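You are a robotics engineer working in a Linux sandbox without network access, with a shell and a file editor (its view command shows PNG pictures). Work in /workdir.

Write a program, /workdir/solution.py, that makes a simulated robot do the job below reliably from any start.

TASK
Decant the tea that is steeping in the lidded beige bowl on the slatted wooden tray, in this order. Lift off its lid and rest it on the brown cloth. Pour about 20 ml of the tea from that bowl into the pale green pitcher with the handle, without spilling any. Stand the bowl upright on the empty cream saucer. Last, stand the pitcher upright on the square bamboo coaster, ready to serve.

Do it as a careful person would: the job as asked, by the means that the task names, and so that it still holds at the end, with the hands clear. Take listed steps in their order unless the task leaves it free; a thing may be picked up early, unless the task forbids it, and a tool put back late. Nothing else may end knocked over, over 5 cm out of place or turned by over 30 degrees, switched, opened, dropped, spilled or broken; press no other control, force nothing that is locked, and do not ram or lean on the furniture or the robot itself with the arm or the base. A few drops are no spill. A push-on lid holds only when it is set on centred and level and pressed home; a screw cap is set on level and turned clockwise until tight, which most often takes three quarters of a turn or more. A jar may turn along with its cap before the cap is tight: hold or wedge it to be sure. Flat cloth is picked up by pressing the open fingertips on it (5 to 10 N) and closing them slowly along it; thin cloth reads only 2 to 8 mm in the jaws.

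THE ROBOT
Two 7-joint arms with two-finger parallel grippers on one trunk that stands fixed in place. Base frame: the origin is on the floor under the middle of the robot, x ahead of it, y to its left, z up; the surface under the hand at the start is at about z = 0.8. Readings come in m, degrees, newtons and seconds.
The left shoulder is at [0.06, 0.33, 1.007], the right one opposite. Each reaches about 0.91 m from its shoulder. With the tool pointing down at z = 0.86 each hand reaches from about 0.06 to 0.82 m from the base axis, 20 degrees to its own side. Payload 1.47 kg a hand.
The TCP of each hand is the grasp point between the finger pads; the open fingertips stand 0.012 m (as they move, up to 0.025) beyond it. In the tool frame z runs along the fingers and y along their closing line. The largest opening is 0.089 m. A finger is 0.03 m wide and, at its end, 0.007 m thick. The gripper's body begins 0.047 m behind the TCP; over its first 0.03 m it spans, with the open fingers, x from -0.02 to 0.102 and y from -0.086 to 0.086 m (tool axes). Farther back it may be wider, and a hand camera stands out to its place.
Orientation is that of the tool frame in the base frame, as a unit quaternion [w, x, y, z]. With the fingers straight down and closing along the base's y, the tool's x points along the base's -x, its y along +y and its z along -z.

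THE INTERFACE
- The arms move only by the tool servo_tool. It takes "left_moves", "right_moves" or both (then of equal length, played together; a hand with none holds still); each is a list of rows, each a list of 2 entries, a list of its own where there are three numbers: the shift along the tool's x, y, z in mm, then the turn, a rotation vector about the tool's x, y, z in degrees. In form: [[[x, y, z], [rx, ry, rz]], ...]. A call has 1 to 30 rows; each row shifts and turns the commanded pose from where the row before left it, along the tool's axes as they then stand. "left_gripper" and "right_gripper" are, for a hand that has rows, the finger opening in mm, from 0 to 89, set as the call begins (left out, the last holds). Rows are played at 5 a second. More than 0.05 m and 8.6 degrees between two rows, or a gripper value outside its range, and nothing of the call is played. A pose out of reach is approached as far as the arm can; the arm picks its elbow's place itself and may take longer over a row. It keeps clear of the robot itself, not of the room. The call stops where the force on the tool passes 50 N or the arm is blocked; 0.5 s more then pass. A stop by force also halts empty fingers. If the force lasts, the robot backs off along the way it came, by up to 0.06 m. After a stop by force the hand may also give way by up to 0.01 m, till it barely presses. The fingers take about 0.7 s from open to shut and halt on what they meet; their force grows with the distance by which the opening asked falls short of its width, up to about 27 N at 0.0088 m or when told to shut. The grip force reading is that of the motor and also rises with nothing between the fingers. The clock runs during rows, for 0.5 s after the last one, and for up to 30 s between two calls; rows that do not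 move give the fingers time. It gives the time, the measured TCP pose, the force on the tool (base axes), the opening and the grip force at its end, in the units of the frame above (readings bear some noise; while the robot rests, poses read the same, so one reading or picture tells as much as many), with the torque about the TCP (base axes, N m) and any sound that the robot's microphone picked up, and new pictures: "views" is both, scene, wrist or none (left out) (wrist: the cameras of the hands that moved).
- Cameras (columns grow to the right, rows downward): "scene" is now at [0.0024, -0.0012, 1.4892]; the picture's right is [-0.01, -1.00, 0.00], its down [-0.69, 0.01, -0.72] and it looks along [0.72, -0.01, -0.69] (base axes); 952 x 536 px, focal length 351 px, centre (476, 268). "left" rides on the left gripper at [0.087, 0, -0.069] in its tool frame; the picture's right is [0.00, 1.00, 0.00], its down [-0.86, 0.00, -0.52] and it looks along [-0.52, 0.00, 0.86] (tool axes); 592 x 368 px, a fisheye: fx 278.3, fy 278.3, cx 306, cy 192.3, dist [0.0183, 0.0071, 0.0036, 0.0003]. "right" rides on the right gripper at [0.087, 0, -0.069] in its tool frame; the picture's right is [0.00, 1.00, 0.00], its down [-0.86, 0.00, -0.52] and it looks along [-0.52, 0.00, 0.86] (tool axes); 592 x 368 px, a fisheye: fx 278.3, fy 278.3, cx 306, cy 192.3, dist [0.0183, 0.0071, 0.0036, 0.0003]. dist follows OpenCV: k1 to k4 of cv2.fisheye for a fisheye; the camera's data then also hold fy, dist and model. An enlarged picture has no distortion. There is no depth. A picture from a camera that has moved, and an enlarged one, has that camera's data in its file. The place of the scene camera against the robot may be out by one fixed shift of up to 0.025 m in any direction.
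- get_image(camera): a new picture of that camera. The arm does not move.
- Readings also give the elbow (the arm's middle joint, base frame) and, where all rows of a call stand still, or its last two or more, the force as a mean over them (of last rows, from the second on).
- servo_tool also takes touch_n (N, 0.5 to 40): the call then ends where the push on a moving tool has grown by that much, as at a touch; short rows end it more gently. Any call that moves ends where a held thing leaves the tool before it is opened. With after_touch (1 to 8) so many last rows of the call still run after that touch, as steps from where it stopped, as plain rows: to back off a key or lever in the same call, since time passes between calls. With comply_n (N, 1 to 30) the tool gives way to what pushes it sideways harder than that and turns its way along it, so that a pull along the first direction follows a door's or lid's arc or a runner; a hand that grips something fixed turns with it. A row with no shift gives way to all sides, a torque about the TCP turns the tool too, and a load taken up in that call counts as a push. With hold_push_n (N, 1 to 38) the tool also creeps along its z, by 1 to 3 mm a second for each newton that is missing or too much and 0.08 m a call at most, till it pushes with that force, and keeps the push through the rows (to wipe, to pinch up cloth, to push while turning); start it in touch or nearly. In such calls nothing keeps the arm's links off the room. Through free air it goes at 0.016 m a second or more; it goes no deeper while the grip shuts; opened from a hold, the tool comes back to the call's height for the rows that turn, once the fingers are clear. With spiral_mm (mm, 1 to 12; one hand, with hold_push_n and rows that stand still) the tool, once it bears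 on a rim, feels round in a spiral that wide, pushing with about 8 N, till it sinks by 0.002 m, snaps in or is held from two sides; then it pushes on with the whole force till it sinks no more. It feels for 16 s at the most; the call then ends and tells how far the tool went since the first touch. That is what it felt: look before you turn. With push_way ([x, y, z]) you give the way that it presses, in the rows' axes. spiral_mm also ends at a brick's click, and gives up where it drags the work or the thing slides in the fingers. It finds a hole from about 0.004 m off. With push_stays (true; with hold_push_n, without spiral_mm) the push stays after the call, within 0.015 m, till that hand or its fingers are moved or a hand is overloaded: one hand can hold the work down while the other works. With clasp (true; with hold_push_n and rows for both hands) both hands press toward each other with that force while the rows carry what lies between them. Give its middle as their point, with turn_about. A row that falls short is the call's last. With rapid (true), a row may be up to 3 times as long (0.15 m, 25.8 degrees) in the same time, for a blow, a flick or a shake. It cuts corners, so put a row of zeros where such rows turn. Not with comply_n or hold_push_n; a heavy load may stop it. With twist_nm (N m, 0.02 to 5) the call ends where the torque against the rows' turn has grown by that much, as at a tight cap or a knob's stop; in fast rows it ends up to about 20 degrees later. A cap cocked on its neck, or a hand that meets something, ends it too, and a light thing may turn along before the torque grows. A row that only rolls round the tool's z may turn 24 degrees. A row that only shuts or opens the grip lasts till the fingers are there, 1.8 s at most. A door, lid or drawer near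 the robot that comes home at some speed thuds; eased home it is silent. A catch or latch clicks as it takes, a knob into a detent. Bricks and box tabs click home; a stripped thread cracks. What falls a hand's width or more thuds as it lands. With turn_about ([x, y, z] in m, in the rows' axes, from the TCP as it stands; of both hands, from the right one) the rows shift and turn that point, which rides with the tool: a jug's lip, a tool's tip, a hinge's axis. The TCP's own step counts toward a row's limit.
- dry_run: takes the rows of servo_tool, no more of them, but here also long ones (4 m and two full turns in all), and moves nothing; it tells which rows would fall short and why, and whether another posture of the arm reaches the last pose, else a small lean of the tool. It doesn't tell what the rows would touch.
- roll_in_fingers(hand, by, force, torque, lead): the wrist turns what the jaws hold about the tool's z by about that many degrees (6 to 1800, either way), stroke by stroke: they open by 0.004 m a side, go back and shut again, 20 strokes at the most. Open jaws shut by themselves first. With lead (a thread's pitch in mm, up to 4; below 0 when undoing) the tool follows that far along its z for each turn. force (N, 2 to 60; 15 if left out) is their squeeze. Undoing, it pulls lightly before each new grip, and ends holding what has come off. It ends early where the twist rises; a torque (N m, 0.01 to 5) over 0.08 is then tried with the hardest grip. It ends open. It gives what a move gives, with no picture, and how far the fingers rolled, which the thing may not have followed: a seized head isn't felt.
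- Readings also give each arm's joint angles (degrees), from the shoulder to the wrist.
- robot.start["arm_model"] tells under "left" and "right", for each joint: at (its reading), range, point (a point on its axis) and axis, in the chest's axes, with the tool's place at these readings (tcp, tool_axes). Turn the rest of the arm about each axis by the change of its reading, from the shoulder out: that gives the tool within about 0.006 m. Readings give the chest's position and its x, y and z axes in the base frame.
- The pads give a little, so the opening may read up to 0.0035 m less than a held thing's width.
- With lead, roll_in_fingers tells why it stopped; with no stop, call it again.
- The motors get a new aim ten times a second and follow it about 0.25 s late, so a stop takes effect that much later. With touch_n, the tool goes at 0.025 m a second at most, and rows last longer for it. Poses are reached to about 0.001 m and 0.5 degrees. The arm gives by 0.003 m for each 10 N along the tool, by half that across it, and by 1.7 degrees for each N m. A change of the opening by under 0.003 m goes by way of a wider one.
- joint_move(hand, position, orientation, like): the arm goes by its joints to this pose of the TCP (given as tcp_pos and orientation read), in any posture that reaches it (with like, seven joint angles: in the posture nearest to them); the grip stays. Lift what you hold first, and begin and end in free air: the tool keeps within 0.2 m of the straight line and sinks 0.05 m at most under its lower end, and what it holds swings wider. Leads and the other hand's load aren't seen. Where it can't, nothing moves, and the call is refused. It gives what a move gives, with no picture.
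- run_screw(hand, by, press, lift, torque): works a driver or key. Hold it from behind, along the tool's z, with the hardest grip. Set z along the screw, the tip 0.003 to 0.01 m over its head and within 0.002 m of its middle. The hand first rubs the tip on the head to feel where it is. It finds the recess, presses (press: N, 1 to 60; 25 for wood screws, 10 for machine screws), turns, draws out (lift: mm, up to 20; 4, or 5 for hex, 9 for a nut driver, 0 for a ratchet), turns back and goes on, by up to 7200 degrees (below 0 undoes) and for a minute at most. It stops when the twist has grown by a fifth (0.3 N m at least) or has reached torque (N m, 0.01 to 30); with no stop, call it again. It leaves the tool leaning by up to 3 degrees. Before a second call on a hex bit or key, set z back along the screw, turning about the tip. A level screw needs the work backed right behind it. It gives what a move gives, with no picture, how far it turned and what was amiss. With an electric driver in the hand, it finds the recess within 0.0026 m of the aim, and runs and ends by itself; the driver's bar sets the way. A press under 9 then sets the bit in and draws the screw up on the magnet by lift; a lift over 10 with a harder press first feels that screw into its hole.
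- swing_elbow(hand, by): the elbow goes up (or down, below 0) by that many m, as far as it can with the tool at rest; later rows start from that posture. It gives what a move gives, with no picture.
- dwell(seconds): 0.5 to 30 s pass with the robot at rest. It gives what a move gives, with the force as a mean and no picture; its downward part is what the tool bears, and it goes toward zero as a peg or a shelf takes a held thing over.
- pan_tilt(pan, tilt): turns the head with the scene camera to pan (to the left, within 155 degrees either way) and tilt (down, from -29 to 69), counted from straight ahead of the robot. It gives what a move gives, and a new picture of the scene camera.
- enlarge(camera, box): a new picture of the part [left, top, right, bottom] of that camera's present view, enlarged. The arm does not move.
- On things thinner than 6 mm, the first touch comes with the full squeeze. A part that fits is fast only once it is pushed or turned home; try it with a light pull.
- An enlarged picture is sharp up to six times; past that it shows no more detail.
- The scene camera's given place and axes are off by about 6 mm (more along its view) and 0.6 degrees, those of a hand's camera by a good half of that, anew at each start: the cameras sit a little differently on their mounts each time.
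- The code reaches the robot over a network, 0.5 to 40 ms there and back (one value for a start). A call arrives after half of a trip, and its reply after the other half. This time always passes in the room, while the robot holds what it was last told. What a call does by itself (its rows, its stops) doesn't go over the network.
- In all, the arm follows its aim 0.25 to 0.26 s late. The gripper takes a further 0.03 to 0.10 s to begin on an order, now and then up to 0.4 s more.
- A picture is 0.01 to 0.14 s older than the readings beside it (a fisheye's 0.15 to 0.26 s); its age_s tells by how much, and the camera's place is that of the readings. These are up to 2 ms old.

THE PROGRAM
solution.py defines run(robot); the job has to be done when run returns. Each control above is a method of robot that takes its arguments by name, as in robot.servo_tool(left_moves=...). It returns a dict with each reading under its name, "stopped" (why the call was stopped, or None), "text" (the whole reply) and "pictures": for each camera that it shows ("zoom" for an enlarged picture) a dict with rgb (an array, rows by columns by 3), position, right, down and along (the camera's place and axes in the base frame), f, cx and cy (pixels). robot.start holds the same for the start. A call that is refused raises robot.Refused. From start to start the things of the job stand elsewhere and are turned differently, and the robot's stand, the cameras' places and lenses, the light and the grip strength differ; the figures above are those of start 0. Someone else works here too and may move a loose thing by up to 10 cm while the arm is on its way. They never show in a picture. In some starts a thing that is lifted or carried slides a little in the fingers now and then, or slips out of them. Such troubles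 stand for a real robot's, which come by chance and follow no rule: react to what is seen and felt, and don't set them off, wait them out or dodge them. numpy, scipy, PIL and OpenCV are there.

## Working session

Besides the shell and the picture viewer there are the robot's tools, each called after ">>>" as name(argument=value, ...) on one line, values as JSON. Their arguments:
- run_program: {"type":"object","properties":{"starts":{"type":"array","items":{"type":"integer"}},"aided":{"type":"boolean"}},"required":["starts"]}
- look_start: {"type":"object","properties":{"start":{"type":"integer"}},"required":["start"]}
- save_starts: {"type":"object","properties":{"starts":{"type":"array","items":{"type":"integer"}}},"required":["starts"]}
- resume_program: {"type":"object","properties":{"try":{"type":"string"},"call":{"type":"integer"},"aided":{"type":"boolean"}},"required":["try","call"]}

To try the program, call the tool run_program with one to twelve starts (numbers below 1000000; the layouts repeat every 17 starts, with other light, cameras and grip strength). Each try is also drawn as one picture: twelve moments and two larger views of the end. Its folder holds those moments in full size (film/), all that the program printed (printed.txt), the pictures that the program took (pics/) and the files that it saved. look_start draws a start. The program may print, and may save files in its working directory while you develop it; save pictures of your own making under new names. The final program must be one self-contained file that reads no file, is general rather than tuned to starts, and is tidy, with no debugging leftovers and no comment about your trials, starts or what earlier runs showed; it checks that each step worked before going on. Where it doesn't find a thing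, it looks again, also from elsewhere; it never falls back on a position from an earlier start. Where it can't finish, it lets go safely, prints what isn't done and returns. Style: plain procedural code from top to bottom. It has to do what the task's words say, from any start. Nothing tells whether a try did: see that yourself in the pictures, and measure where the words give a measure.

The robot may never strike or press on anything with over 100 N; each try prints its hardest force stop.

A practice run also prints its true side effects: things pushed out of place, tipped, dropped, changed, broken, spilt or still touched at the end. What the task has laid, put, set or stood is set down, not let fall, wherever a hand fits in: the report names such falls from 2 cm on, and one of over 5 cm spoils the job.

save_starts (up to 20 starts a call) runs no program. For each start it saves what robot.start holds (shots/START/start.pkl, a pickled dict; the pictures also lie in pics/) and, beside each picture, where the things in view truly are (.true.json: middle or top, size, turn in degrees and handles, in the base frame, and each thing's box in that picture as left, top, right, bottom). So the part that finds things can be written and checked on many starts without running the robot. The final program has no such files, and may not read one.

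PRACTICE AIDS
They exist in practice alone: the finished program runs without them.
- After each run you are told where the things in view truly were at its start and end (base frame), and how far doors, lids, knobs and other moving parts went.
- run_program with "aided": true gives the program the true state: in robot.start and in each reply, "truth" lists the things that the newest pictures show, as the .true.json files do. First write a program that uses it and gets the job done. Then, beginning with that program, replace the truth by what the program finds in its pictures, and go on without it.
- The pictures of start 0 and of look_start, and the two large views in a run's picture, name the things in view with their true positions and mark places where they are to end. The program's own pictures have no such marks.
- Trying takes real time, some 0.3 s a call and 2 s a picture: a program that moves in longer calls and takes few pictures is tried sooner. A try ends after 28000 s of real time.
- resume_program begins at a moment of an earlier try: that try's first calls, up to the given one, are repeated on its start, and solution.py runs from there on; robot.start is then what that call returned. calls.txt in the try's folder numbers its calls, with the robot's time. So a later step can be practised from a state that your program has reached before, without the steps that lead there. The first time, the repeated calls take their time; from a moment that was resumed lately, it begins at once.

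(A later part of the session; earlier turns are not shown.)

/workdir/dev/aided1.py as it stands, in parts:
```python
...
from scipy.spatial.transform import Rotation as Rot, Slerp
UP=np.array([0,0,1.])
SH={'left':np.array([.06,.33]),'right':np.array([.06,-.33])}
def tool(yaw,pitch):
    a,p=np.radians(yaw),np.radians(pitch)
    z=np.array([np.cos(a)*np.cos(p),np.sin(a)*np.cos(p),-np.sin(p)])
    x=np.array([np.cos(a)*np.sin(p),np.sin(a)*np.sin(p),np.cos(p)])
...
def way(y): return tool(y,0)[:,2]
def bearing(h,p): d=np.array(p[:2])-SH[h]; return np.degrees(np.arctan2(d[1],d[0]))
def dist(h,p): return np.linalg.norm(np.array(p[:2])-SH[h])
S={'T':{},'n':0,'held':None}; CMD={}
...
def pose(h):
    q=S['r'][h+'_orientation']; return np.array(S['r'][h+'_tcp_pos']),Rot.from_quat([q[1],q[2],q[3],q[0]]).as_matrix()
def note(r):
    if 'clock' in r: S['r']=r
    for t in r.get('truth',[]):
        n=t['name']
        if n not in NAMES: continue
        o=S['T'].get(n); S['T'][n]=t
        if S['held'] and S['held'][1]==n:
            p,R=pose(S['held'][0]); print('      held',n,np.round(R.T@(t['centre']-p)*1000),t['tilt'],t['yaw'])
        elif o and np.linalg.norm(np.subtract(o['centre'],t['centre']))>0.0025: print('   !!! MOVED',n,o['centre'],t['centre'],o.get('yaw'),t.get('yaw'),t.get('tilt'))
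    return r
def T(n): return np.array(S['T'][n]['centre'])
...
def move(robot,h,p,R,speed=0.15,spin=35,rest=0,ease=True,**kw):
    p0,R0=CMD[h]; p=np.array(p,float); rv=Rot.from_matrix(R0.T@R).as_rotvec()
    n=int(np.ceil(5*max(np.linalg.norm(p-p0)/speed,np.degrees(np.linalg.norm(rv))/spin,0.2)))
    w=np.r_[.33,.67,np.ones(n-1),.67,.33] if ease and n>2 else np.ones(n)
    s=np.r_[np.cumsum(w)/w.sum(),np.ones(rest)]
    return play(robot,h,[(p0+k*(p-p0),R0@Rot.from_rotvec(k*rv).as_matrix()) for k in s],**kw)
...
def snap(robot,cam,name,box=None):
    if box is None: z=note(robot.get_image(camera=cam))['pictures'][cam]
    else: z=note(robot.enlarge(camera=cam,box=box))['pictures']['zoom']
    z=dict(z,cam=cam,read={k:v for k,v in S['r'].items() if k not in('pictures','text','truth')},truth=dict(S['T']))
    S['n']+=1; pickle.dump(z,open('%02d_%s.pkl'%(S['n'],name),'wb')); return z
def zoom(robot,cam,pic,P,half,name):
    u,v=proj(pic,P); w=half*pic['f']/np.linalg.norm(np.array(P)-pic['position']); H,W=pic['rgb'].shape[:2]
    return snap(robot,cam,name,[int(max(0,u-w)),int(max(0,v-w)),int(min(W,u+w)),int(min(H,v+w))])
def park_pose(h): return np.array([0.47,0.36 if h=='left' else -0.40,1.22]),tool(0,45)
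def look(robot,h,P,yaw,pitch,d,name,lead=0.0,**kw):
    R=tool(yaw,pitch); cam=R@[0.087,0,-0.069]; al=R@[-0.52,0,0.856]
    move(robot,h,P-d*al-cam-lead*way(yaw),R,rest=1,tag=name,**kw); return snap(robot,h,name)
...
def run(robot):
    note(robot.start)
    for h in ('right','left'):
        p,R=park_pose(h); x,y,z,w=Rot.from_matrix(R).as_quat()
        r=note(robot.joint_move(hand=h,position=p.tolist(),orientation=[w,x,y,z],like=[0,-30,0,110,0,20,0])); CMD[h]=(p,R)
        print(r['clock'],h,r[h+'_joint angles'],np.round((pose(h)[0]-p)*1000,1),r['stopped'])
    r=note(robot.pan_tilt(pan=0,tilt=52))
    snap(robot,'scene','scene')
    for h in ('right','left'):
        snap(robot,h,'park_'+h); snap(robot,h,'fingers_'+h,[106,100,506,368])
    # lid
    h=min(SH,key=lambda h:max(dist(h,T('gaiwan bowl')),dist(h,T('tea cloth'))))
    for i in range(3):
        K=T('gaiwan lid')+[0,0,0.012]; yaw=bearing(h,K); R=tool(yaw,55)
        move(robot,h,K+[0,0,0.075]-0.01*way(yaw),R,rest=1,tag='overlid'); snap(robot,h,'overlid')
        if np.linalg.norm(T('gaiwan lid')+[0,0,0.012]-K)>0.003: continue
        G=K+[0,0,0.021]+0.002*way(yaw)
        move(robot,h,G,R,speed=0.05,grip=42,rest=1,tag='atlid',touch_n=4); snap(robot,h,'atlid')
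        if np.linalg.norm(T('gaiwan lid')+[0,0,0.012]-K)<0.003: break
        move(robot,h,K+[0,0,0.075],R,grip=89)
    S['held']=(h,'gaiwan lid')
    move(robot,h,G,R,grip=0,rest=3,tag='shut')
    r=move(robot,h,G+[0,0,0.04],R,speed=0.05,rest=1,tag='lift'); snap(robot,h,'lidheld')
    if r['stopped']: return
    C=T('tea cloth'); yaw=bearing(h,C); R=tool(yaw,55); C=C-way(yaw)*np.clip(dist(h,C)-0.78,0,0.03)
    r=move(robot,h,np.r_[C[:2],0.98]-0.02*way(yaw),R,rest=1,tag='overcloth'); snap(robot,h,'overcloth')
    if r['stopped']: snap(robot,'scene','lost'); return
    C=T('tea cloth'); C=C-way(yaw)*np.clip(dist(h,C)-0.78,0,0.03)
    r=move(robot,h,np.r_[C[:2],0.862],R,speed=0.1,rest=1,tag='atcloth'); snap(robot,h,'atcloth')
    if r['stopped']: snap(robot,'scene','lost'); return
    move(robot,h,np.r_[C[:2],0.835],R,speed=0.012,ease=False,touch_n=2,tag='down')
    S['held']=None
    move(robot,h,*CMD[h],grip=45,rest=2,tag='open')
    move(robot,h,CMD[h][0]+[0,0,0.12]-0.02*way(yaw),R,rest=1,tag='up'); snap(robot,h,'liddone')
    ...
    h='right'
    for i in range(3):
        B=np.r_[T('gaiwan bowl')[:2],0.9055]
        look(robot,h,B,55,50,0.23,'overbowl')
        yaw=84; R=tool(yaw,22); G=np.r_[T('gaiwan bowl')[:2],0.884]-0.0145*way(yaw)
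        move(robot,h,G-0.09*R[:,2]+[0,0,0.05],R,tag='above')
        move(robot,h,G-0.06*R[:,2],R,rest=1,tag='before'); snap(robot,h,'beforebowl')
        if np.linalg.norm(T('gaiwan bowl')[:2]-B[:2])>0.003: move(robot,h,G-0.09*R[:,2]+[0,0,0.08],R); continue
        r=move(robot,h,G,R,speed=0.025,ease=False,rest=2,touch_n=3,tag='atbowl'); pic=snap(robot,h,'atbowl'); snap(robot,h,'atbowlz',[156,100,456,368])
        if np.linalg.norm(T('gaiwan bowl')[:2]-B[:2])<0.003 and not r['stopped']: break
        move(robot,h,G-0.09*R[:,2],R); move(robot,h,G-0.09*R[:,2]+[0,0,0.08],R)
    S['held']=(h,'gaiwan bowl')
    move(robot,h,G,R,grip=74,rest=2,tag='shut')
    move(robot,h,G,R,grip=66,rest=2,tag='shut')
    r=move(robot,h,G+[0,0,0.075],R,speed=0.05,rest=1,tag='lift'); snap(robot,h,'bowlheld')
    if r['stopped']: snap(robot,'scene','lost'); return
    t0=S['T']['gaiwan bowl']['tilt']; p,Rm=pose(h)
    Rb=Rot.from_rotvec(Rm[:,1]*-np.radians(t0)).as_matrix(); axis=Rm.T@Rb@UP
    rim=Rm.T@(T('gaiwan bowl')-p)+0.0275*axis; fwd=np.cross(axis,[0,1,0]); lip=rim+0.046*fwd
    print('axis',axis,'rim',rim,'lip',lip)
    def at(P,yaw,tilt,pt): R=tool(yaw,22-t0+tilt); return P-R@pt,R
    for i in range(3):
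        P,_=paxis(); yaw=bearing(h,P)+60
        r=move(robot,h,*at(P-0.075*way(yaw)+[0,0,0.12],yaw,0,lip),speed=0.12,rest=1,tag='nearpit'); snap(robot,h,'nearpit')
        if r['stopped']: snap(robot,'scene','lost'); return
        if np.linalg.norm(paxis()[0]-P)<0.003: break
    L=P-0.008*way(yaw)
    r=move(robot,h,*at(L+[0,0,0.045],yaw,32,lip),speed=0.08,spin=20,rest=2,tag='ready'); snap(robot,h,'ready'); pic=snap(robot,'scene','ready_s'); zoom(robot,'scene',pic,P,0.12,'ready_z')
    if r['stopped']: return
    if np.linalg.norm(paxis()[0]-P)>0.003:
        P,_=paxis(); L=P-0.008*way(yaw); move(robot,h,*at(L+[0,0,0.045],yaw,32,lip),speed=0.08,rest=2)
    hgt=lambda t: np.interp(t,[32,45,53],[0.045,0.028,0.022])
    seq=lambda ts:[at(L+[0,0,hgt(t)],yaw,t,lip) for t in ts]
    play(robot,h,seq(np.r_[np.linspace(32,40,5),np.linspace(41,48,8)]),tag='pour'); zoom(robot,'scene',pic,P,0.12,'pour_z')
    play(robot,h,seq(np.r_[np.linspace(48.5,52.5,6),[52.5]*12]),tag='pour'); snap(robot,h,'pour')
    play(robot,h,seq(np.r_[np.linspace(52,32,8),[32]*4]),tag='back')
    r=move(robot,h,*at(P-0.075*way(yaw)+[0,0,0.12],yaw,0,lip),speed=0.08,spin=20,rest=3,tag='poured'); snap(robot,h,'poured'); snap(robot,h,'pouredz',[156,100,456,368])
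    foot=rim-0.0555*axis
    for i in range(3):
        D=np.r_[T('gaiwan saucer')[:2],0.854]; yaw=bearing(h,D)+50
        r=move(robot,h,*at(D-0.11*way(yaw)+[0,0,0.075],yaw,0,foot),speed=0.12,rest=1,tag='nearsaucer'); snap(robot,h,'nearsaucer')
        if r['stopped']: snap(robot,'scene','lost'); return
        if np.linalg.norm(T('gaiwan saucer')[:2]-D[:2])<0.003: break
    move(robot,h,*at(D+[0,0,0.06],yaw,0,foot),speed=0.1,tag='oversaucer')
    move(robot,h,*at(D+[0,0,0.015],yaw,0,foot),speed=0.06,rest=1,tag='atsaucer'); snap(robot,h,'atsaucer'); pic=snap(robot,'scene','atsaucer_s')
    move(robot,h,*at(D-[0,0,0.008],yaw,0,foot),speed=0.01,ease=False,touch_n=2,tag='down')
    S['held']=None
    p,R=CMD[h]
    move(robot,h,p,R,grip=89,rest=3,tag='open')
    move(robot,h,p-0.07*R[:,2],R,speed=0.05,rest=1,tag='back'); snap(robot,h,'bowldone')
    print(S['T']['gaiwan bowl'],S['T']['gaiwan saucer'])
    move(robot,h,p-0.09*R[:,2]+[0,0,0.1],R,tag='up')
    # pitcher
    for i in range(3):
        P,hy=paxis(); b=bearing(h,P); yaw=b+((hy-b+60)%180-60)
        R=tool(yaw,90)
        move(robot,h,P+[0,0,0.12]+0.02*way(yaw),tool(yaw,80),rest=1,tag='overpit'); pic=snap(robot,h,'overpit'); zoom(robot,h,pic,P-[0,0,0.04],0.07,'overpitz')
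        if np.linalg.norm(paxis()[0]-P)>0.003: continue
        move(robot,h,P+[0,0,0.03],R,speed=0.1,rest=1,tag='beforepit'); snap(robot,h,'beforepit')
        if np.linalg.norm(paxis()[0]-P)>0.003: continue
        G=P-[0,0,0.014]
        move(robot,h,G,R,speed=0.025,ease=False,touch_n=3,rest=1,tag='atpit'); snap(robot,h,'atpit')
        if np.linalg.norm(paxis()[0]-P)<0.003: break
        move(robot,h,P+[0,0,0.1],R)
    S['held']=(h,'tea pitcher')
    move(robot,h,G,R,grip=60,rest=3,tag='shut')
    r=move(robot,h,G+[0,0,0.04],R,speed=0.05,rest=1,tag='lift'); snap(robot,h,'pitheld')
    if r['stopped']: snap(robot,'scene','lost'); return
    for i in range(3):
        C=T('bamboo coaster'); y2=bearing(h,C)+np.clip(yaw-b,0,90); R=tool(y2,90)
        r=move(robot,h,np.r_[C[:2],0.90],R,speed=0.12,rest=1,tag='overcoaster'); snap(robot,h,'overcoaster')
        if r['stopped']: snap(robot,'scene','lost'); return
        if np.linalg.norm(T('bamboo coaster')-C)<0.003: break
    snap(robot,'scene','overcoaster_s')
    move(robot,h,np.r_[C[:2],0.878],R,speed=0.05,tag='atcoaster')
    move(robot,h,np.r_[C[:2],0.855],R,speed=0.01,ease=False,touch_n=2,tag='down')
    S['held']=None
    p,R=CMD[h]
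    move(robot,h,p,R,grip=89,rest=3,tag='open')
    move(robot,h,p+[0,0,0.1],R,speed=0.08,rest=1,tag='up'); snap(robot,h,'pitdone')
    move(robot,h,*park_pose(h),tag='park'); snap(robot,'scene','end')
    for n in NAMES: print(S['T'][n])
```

View /workdir/dev/m.png

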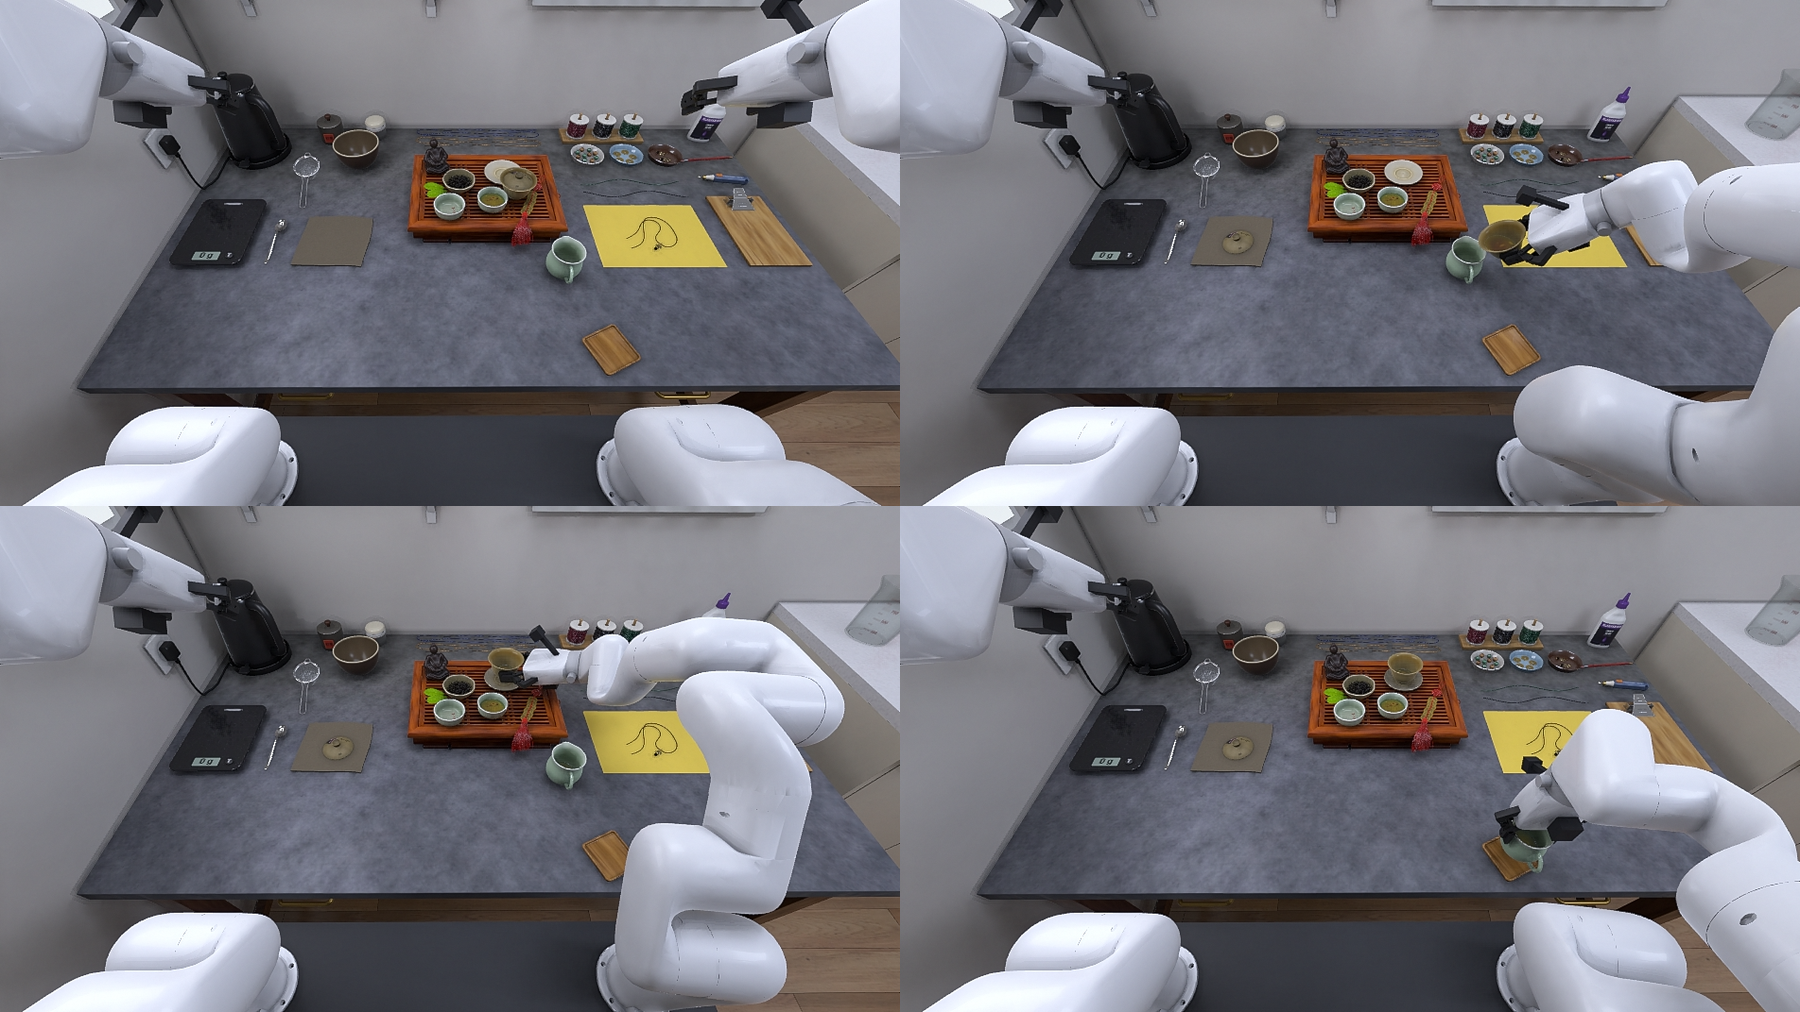

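View /workdir/dev/m2.png

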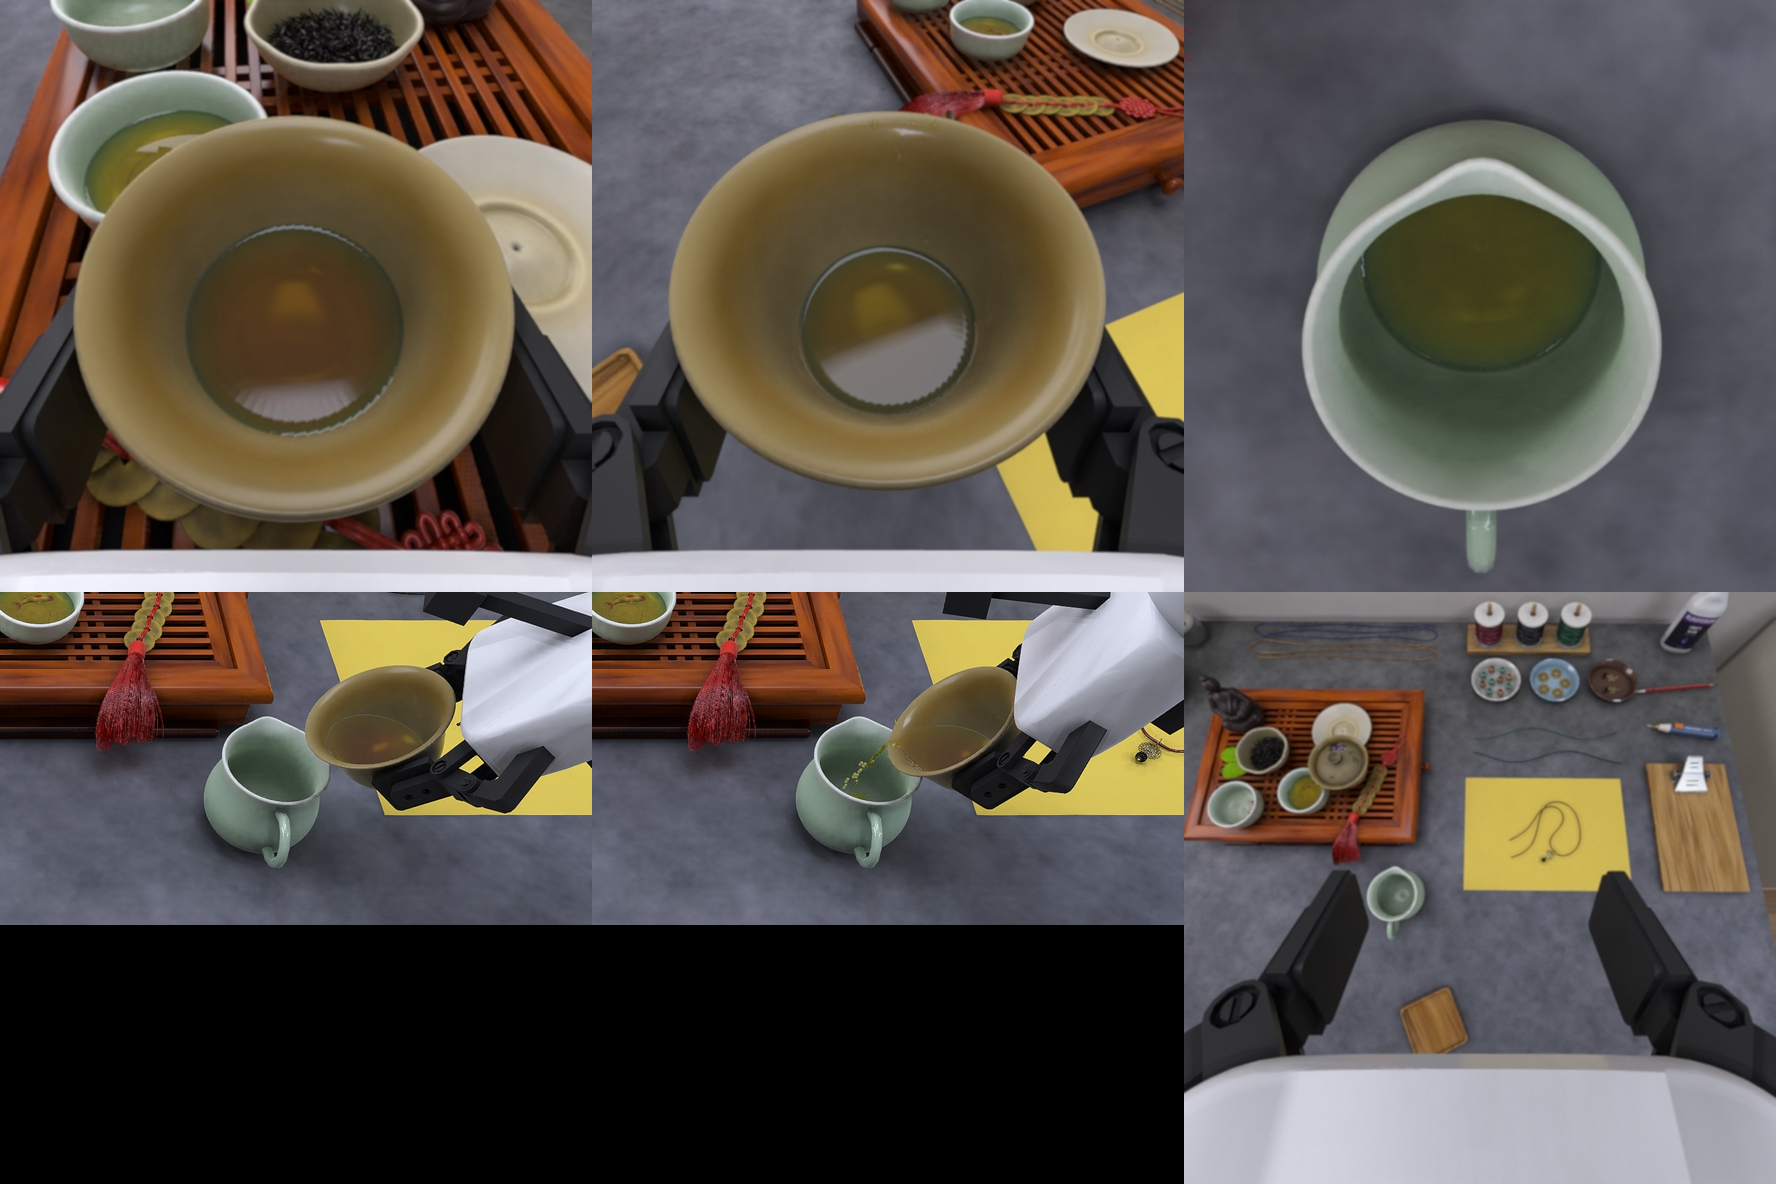

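```bash
cd /workdir && python3 - <<'E'
s=open('dev/aided1.py').read()
s=s.replace("UP=np.array([0,0,1.])","UP=np.array([0,0,1.])\nimport builtins\ndef print(*a):\n    with open('log.txt','a') as f: builtins.print(*a,file=f)\n    if any('MOVED' in str(x) or 'SLID' in str(x) or ('STOP' in str(x)) for x in a) and not any('as was asked' in str(x) for x in a): builtins.print(S['r']['clock'],*a)")
s=s.replace("""p,R=pose(S['held'][0]); print('      held',n,np.round(R.T@(t['centre']-p)*1000),t['tilt'],t['yaw'])""",
"""p,R=pose(S['held'][0]); q=np.round(R.T@(t['centre']-p)*1000); print('      held',n,q,t['tilt'],t['yaw'])
            if S.get('q',(None,))[0]==n and np.linalg.norm(q-S['q'][1])>2.5: print('   SLID',n,S['q'][1],q,t['tilt'])
            S['q']=(n,q)""")
s=s.replace("""        snap(robot,h,'park_'+h); snap(robot,h,'fingers_'+h,[106,100,506,368])
""","""        snap(robot,h,'park_'+h)
    B=np.r_[T('gaiwan bowl')[:2],0.9055]; b=bearing('right',B)
    for k,(dy,pt,d) in enumerate([(75,25,0.21),(35,85,0.21),(-25,40,0.21)]):
        B=np.r_[T('gaiwan bowl')[:2],0.9055]
        look(robot,'right',B,b+dy,pt,d,'cal%d'%k,speed=0.25,spin=40)
""")
s=s.replace("""    for i in range(3):
        K=T('gaiwan lid')""","""    if h=='left': move(robot,'right',*park_pose('right'),speed=0.25)
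    for i in range(3):
        K=T('gaiwan lid')""")
s=s.replace("""r=move(robot,h,np.r_[C[:2],0.98]-0.02*way(yaw),R,rest=1,tag='overcloth')""","""r=move(robot,h,np.r_[C[:2],0.98]-0.09*way(yaw),R,rest=1,tag='overcloth')""")
s=s.replace("""pic=snap(robot,h,'atbowl'); snap(robot,h,'atbowlz',[156,100,456,368])""","""pic=snap(robot,h,'atbowl')""")
s=s.replace("""snap(robot,h,'bowlheld')
""","""snap(robot,h,'bowlheld'); snap(robot,h,'bowlheldz',[166,100,446,368])
""")
s=s.replace("""        r=move(robot,h,*at(P-0.075*way(yaw)+[0,0,0.12],yaw,0,lip),speed=0.12,rest=1,tag='nearpit'); snap(robot,h,'nearpit')
""","""        if i==0: r=move(robot,h,*at(P-0.085*way(yaw)+[0,0,0.12],yaw,0,lip),speed=0.12,tag='topit')
        if r['stopped']: snap(robot,'scene','lost'); return
        r=move(robot,h,*at(P-0.085*way(yaw)+[0,0,0.075],yaw,27,lip),speed=0.12,spin=20,rest=1,tag='nearpit'); snap(robot,h,'nearpit')
""")
s=s.replace("""snap(robot,h,'ready'); pic=snap(robot,'scene','ready_s'); zoom(robot,'scene',pic,P,0.12,'ready_z')""","""snap(robot,h,'ready')""")
s=s.replace("""tag='pour'); zoom(robot,'scene',pic,P,0.12,'pour_z')""","""tag='pour'); snap(robot,h,'pour0')""")
s=s.replace("""snap(robot,h,'pouredz',[156,100,456,368])""","""snap(robot,h,'pouredz',[166,100,446,368])""")
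s=s.replace("""        r=move(robot,h,*at(D-0.11*way(yaw)+[0,0,0.075],yaw,0,foot),speed=0.12,rest=1,tag='nearsaucer'); snap(robot,h,'nearsaucer')
""","""        if i==0: r=move(robot,h,*at(D-0.12*way(yaw)+[0,0,0.085],yaw,0,foot),speed=0.12,tag='tosaucer')
        if r['stopped']: snap(robot,'scene','lost'); return
        r=move(robot,h,*at(D-0.14*way(yaw)+[0,0,0.085],yaw,30,foot),speed=0.12,spin=25,rest=1,tag='nearsaucer'); snap(robot,h,'nearsaucer')
""")
s=s.replace("""speed=0.1,tag='oversaucer')""","""speed=0.1,spin=25,tag='oversaucer')""")
s=s.replace("""    move(robot,h,p-0.09*R[:,2]+[0,0,0.1],R,tag='up')
""","""    move(robot,h,p-0.09*R[:,2]+[0,0,0.1],R,tag='up')
    look(robot,h,np.r_[T('gaiwan bowl')[:2],0.9095],yaw-10,35,0.25,'bowlcheck')
""")
s=s.replace("""        r=move(robot,h,np.r_[C[:2],0.90],R,speed=0.12,rest=1,tag='overcoaster'); snap(robot,h,'overcoaster')
""","""        r=move(robot,h,np.r_[C[:2],0.93]-0.085*way(y2)*(dist(h,C-0.085*np.r_[way(y2)])>0.2),R,speed=0.12,rest=1,tag='nearcoaster'); snap(robot,h,'nearcoaster')
        if r['stopped']: snap(robot,'scene','lost'); return
        r=move(robot,h,np.r_[C[:2],0.90],R,speed=0.12,rest=1,tag='overcoaster'); snap(robot,h,'overcoaster')
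""")
s=s.replace("""    snap(robot,'scene','overcoaster_s')
""","")
open('dev/aided2.py','w').write(s); open('solution.py','w').write(s)
E
diff dev/aided1.py dev/aided2.py | grep -c '^>' ; python3 -c "import ast;ast.parse(open('/workdir/solution.py').read())"
```

```text
29
```

>>> run_program(starts=[18,23,26,33], aided=true)

```text
start 18: the program ran to its end; ended at 140 s after 88 calls; force stops 0; side effects: none; picture: runs/010_start18/film.png
truly, at the start (base frame, m): gaiwan lid middle [0.674, -0.177, 0.909], turned -90.0 degrees; tea cloth middle [0.563, 0.282, 0.803]; gaiwan bowl middle [0.674, -0.177, 0.878], turned -90.0 degrees; tea pitcher middle [0.406, 0.113, 0.837], turned 78.0 degrees; gaiwan saucer middle [0.768, -0.155, 0.857], turned -11.0 degrees; bamboo coaster middle [0.235, -0.218, 0.804], turned 5.0 degrees; tea cup middle [0.61, -0.005, 0.866], turned -90.0 degrees; filigree pendant middle [0.542, -0.526, 0.801], turned -52.0 degrees; green leaf middle [0.681, 0.027, 0.851], turned -90.0 degrees; first tassel lock tip middle [0.535, -0.161, 0.841], turned to 1.1 degrees (shut -80.0, open 80.0); yellow paper sheet middle [0.585, -0.52, 0.8]; burgundy satin cord middle [0.592, -0.528, 0.802]; second tassel lock tip middle [0.537, -0.169, 0.843], turned to 0.1 degrees (shut -80.0, open 80.0); tea cup middle [0.635, -0.112, 0.866], turned -90.0 degrees; third tassel lock tip middle [0.536, -0.176, 0.842], turned to 0.1 degrees (shut -80.0, open 80.0); green leaf middle [0.711, 0.036, 0.851], turned -90.0 degrees
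truly, at the end (base frame, m): gaiwan lid middle [0.508, 0.21, 0.815], turned -50.0 degrees; tea cloth middle [0.563, 0.282, 0.803]; gaiwan bowl middle [0.674, -0.177, 0.878], turned -90.0 degrees; tea pitcher middle [0.406, 0.113, 0.837], turned 78.0 degrees; gaiwan saucer middle [0.768, -0.155, 0.857], turned -11.0 degrees; bamboo coaster middle [0.235, -0.218, 0.804], turned 5.0 degrees; tea scale tare button middle [0.502, 0.515, 0.819], slid to -0.0 (shut 0.0, open 0.002); tea spoon middle [0.56, 0.43, 0.807], turned -4.0 degrees
truly, parts that move: first tassel lock tip turns from -80 (shut) to 80 (open) degrees: 1.1 at the start, 1.1 to 1.1 on the way, 1.1 at the end; second tassel lock tip turns from -80 (shut) to 80 (open) degrees: 0.1 at the start, 0.1 to 0.1 on the way, 0.1 at the end; third tassel lock tip turns from -80 (shut) to 80 (open) degrees: 0.1 at the start, 0.1 to 0.1 on the way, 0.1 at the end; fifth tassel lock turns from -80 (shut) to 80 (open) degrees: -0.1 at the start, -0.1 to -0.1 on the way, -0.1 at the end; fourth tassel lock turns from -80 (shut) to 80 (open) degrees: -0.1 at the start, -0.2 to -0.1 on the way, -0.2 at the end; third tassel lock turns from -80 (shut) to 80 (open) degrees: -0.1 at the start, -0.2 to -0.1 on the way, -0.2 at the end; second tassel lock turns from -80 (shut) to 80 (open) degrees: -0.1 at the start, -0.1 to -0.1 on the way, -0.1 at the end; tassel turns from -70 (shut) to 70 (open) degrees: 0 at the start, 0 to 0 on the way, 0 at the end
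38.8    !!! MOVED gaiwan lid [0.509, 0.215, 0.897] [0.508, 0.21, 0.815] -53.0 -50.0 6
60.5    SLID gaiwan bowl [-65.  41. 109.] [-135.   39.  137.] 0
64.4    SLID gaiwan bowl [-135.   39.  137.] [-377.  255.   34.] 0
67.2    SLID gaiwan bowl [-377.  255.   34.] [-379.  254.  141.] 0
70.2    SLID gaiwan bowl [-379.  254.  141.] [-426.  253.   92.] 0
73.4    SLID gaiwan bowl [-426.  253.   92.] [-425.  254.  172.] 0
77.6    SLID gaiwan bowl [-425.  254.  172.] [-423.  255.  197.] 0
80.6    SLID gaiwan bowl [-423.  255.  197.] [-424.  257.   96.] 0
84.5    SLID gaiwan bowl [-424.  257.   96.] [-381.  253.   21.] 0
88.4    SLID gaiwan bowl [-381.  253.   21.] [-258.  -16.  327.] 0
91.0    SLID gaiwan bowl [-258.  -16.  327.] [-137.  -19.  364.] 0
93.3    SLID gaiwan bowl [-137.  -19.  364.] [-278.  -20.  207.] 0
95.5    SLID gaiwan bowl [-278.  -20.  207.] [-235.  -19.  191.] 0
98.5    SLID gaiwan bowl [-235.  -19.  191.] [-214.  -19.  182.] 0
121.0    SLID tea pitcher [ 78.  33. 118.] [ 78.  32. 160.] 0
125.7    SLID tea pitcher [ 78.  32. 160.] [444. -12. 191.] 0
126.9    SLID tea pitcher [444. -12. 191.] [444. -13. 161.] 0
128.7    SLID tea pitcher [444. -13. 161.] [444. -12. 138.] 0
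131.6    SLID tea pitcher [444. -12. 138.] [444. -13. 115.] 0

start 23: the program ran to its end; ended at 142 s after 89 calls; force stops 0; side effects: none; picture: runs/010_start23/film.png
truly, at the start (base frame, m): gaiwan lid middle [0.674, -0.077, 0.909], turned -90.0 degrees; tea cloth middle [0.563, 0.382, 0.803]; gaiwan bowl middle [0.674, -0.077, 0.878], turned -90.0 degrees; tea pitcher middle [0.267, -0.052, 0.837], turned -176.0 degrees; gaiwan saucer middle [0.78, -0.053, 0.857], turned -6.0 degrees; bamboo coaster middle [0.272, -0.198, 0.804], turned -58.0 degrees; tea cup middle [0.61, 0.095, 0.866], turned -90.0 degrees; fifth tassel lock tip middle [0.538, -0.091, 0.84], turned to 0.0 degrees (shut -80.0, open 80.0); fourth tassel lock tip middle [0.539, -0.084, 0.842], turned to 0.0 degrees (shut -80.0, open 80.0); third tassel lock tip middle [0.536, -0.076, 0.842], turned to 0.1 degrees (shut -80.0, open 80.0); fifth tassel lock middle [0.568, -0.091, 0.857], turned to -0.1 degrees (shut -80.0, open 80.0); second tassel lock tip middle [0.537, -0.069, 0.843], turned to 0.1 degrees (shut -80.0, open 80.0); fourth tassel lock middle [0.568, -0.087, 0.858], turned to -0.1 degrees (shut -80.0, open 80.0); third tassel lock middle [0.568, -0.082, 0.858], turned to -0.1 degrees (shut -80.0, open 80.0); first tassel lock tip middle [0.535, -0.061, 0.841], turned to 1.1 degrees (shut -80.0, open 80.0); second tassel lock middle [0.569, -0.078, 0.858], turned to -0.1 degrees (shut -80.0, open 80.0)
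truly, at the end (base frame, m): gaiwan lid middle [0.561, 0.381, 0.816], turned -48.0 degrees; tea cloth middle [0.563, 0.382, 0.803]; gaiwan bowl middle [0.782, -0.045, 0.882], turned -101.0 degrees; tea pitcher middle [0.262, -0.206, 0.841], turned -148.0 degrees; gaiwan saucer middle [0.78, -0.051, 0.857], turned 2.0 degrees; bamboo coaster middle [0.272, -0.198, 0.804], turned -58.0 degrees; filigree pendant middle [0.542, -0.426, 0.801], turned -52.0 degrees; yellow paper sheet middle [0.585, -0.42, 0.8]; burgundy satin cord middle [0.592, -0.428, 0.802]
truly, parts that move: fifth tassel lock tip turns from -80 (shut) to 80 (open) degrees: 0 at the start, 0 to 0 on the way, -0 at the end; fourth tassel lock tip turns from -80 (shut) to 80 (open) degrees: 0 at the start, 0 to 0 on the way, -0 at the end; third tassel lock tip turns from -80 (shut) to 80 (open) degrees: 0.1 at the start, 0.1 to 0.2 on the way, 0.2 at the end; fifth tassel lock turns from -80 (shut) to 80 (open) degrees: -0.1 at the start, -0.3 to -0.1 on the way, -0.3 at the end; second tassel lock tip turns from -80 (shut) to 80 (open) degrees: 0.1 at the start, 0.1 to 0.2 on the way, 0.2 at the end; fourth tassel lock turns from -80 (shut) to 80 (open) degrees: -0.1 at the start, -0.3 to -0.1 on the way, -0.3 at the end; third tassel lock turns from -80 (shut) to 80 (open) degrees: -0.1 at the start, -0.3 to -0.1 on the way, -0.3 at the end; first tassel lock tip turns from -80 (shut) to 80 (open) degrees: 1.1 at the start, 1.1 to 1.3 on the way, 1.3 at the end
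79.0    SLID gaiwan bowl [ 3.  1. 19.] [ 7. -0. 21.] 44
83.2    SLID gaiwan bowl [ 7. -0. 21.] [11. -0. 23.] 49
109.0    !!! MOVED gaiwan bowl [0.784, -0.048, 0.883] [0.782, -0.045, 0.882] -108.0 -101.0 0

start 26: the program ran to its end; ended at 137 s after 88 calls; force stops 0; side effects: none; picture: runs/010_start26/film.png
truly, at the start (base frame, m): gaiwan lid middle [0.724, -0.227, 0.909], turned -90.0 degrees; tea cloth middle [0.613, 0.232, 0.803]; gaiwan bowl middle [0.724, -0.227, 0.878], turned -90.0 degrees; tea pitcher middle [0.423, -0.274, 0.837], turned 88.0 degrees; gaiwan saucer middle [0.806, -0.203, 0.857], turned -90.0 degrees; bamboo coaster middle [0.421, -0.574, 0.804], turned -131.0 degrees; tea cup middle [0.66, -0.055, 0.866], turned -90.0 degrees; first tassel lock tip middle [0.585, -0.211, 0.841], turned to 1.1 degrees (shut -80.0, open 80.0); second tassel lock tip middle [0.587, -0.219, 0.843], turned to 0.1 degrees (shut -80.0, open 80.0); third tassel lock tip middle [0.586, -0.226, 0.842], turned to 0.1 degrees (shut -80.0, open 80.0); fourth tassel lock tip middle [0.588, -0.234, 0.842], turned to 0.0 degrees (shut -80.0, open 80.0); first tassel lock middle [0.619, -0.223, 0.857], turned to -0.1 degrees (shut -80.0, open 80.0); second tassel lock middle [0.619, -0.228, 0.858], turned to -0.1 degrees (shut -80.0, open 80.0); third tassel lock middle [0.618, -0.232, 0.858], turned to -0.1 degrees (shut -80.0, open 80.0); fifth tassel lock tip middle [0.588, -0.241, 0.84], turned to 0.0 degrees (shut -80.0, open 80.0); tea cup middle [0.685, -0.162, 0.866], turned -90.0 degrees
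truly, at the end (base frame, m): gaiwan lid middle [0.575, 0.193, 0.816], turned -58.0 degrees; tea cloth middle [0.613, 0.232, 0.803]; gaiwan bowl middle [0.724, -0.227, 0.878], turned -90.0 degrees; tea pitcher middle [0.423, -0.274, 0.837], turned 88.0 degrees; gaiwan saucer middle [0.806, -0.203, 0.857], turned -90.0 degrees; bamboo coaster middle [0.421, -0.574, 0.804], turned -131.0 degrees; tea scale tare button middle [0.552, 0.465, 0.819], slid to -0.0 (shut 0.0, open 0.002); tea spoon middle [0.61, 0.38, 0.807], turned -4.0 degrees
truly, parts that move: first tassel lock tip turns from -80 (shut) to 80 (open) degrees: 1.1 at the start, 1.1 to 1.1 on the way, 1.1 at the end; second tassel lock tip turns from -80 (shut) to 80 (open) degrees: 0.1 at the start, 0.1 to 0.1 on the way, 0.1 at the end; third tassel lock tip turns from -80 (shut) to 80 (open) degrees: 0.1 at the start, 0.1 to 0.1 on the way, 0.1 at the end; fourth tassel lock tip turns from -80 (shut) to 80 (open) degrees: 0 at the start, 0 to 0 on the way, 0 at the end; first tassel lock turns from -80 (shut) to 80 (open) degrees: -0.1 at the start, -0.1 to -0.1 on the way, -0.1 at the end; second tassel lock turns from -80 (shut) to 80 (open) degrees: -0.1 at the start, -0.2 to -0.1 on the way, -0.2 at the end; third tassel lock turns from -80 (shut) to 80 (open) degrees: -0.1 at the start, -0.2 to -0.1 on the way, -0.2 at the end; fifth tassel lock tip turns from -80 (shut) to 80 (open) degrees: 0 at the start, 0 to 0 on the way, 0 at the end
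37.8    !!! MOVED gaiwan lid [0.576, 0.193, 0.861] [0.575, 0.193, 0.816] -54.0 -58.0 0
59.1    SLID gaiwan bowl [-43.  27.  72.] [-113.   27.   99.] 0
64.2    SLID gaiwan bowl [-113.   27.   99.] [-119.  294.  479.] 0
67.0    SLID gaiwan bowl [-119.  294.  479.] [ 70. 297. 428.] 0
69.7    SLID gaiwan bowl [ 70. 297. 428.] [ 52. 295. 347.] 0
72.8    SLID gaiwan bowl [ 52. 295. 347.] [112. 296. 288.] 0
77.0    SLID gaiwan bowl [112. 296. 288.] [125. 296. 268.] 0
79.9    SLID gaiwan bowl [125. 296. 268.] [ 51. 297. 345.] 0
83.6    SLID gaiwan bowl [ 51. 297. 345.] [-125.  297.  468.] 0
88.0    SLID gaiwan bowl [-125.  297.  468.] [-213.  -21.  249.] 0
90.5    SLID gaiwan bowl [-213.  -21.  249.] [-119.  -20.  280.] 0
92.8    SLID gaiwan bowl [-119.  -20.  280.] [-235.  -21.  129.] 0
95.0    SLID gaiwan bowl [-235.  -21.  129.] [-193.  -21.  112.] 0
97.9    SLID gaiwan bowl [-193.  -21.  112.] [-171.  -22.  105.] 0
118.3    SLID tea pitcher [46. 31. 83.] [ 46.  31. 124.] 0
122.6    SLID tea pitcher [ 46.  31. 124.] [ 352. -199.  153.] 0
124.8    SLID tea pitcher [ 352. -199.  153.] [ 269. -201.  123.] 0
126.5    SLID tea pitcher [ 269. -201.  123.] [ 268. -200.  101.] 0
129.4    SLID tea pitcher [ 268. -200.  101.] [ 268. -200.   79.] 0

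start 33: the program ran to its end; ended at 141 s after 88 calls; force stops 0; side effects: gaiwan lid was dropped, not set down; picture: runs/010_start33/film.png
truly, at the start (base frame, m): gaiwan lid middle [0.674, -0.177, 0.909], turned -90.0 degrees; tea cloth middle [0.563, 0.282, 0.803]; gaiwan bowl middle [0.674, -0.177, 0.878], turned -90.0 degrees; tea pitcher middle [0.356, 0.202, 0.837], turned -109.0 degrees; gaiwan saucer middle [0.756, -0.153, 0.857], turned -90.0 degrees; bamboo coaster middle [0.298, -0.08, 0.804], turned 23.0 degrees; filigree pendant middle [0.542, -0.526, 0.801], turned -52.0 degrees; yellow paper sheet middle [0.585, -0.52, 0.8]; burgundy satin cord middle [0.592, -0.528, 0.802]; knotting board middle [0.6, -0.795, 0.811], turned -90.0 degrees
truly, at the end (base frame, m): gaiwan lid middle [0.503, 0.21, 0.815], turned -52.0 degrees; tea cloth middle [0.563, 0.282, 0.803]; gaiwan bowl middle [0.674, -0.177, 0.878], turned -90.0 degrees; tea pitcher middle [0.356, 0.202, 0.837], turned -109.0 degrees; gaiwan saucer middle [0.756, -0.153, 0.857], turned -90.0 degrees; bamboo coaster middle [0.298, -0.08, 0.804], turned 23.0 degrees; tea scale tare button middle [0.502, 0.515, 0.819], slid to -0.0 (shut 0.0, open 0.002); tea spoon middle [0.56, 0.43, 0.807], turned -4.0 degrees
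truly, parts that move: fifth tassel lock turns from -80 (shut) to 80 (open) degrees: -0.1 at the start, -0.2 to -0.1 on the way, -0.2 at the end; fourth tassel lock turns from -80 (shut) to 80 (open) degrees: -0.1 at the start, -0.3 to -0.1 on the way, -0.3 at the end; third tassel lock turns from -80 (shut) to 80 (open) degrees: -0.1 at the start, -0.2 to -0.1 on the way, -0.2 at the end; tassel turns from -70 (shut) to 70 (open) degrees: 0 at the start, 0 to 0.1 on the way, 0.1 at the end; fifth tassel lock tip turns from -80 (shut) to 80 (open) degrees: 0 at the start, 0 to 0 on the way, 0 at the end; first tassel lock turns from -80 (shut) to 80 (open) degrees: -0.1 at the start, -0.2 to -0.1 on the way, -0.2 at the end; fourth tassel lock tip turns from -80 (shut) to 80 (open) degrees: 0 at the start, 0 to 0 on the way, 0 at the end; third tassel lock tip turns from -80 (shut) to 80 (open) degrees: 0.1 at the start, 0.1 to 0.1 on the way, 0.1 at the end
38.3    !!! MOVED gaiwan lid [0.507, 0.213, 0.898] [0.503, 0.21, 0.815] -53.0 -52.0 5
59.7    SLID gaiwan bowl [-67.  40. 110.] [-134.   41.  137.] 0
64.3    SLID gaiwan bowl [-134.   41.  137.] [-433.  176. -111.] 0
67.1    SLID gaiwan bowl [-433.  176. -111.] [-494.  176.   42.] 0
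70.2    SLID gaiwan bowl [-494.  176.   42.] [-548.  177.    7.] 0
73.4    SLID gaiwan bowl [-548.  177.    7.] [-568.  175.  120.] 0
75.0    SLID gaiwan bowl [-568.  175.  120.] [-567.  177.  140.] 0
77.9    SLID gaiwan bowl [-567.  177.  140.] [-540.  180.   -7.] 0
81.9    SLID gaiwan bowl [-540.  180.   -7.] [-422.  178. -126.] 0
86.5    SLID gaiwan bowl [-422.  178. -126.] [-242.   -3.  322.] 0
89.3    SLID gaiwan bowl [-242.   -3.  322.] [-129.   -4.  352.] 0
91.8    SLID gaiwan bowl [-129.   -4.  352.] [-264.   -2.  203.] 0
94.0    SLID gaiwan bowl [-264.   -2.  203.] [-222.   -3.  186.] 0
97.0    SLID gaiwan bowl [-222.   -3.  186.] [-199.   -2.  177.] 0
120.4    SLID tea pitcher [ 50.  27. 122.] [ 51.  28. 161.] 0
125.0    SLID tea pitcher [ 51.  28. 161.] [421. -98. 191.] 0
127.2    SLID tea pitcher [421. -98. 191.] [336. -99. 161.] 0
129.0    SLID tea pitcher [336. -99. 161.] [336. -99. 139.] 0
131.9    SLID tea pitcher [336. -99. 139.] [336. -98. 115.] 0
```

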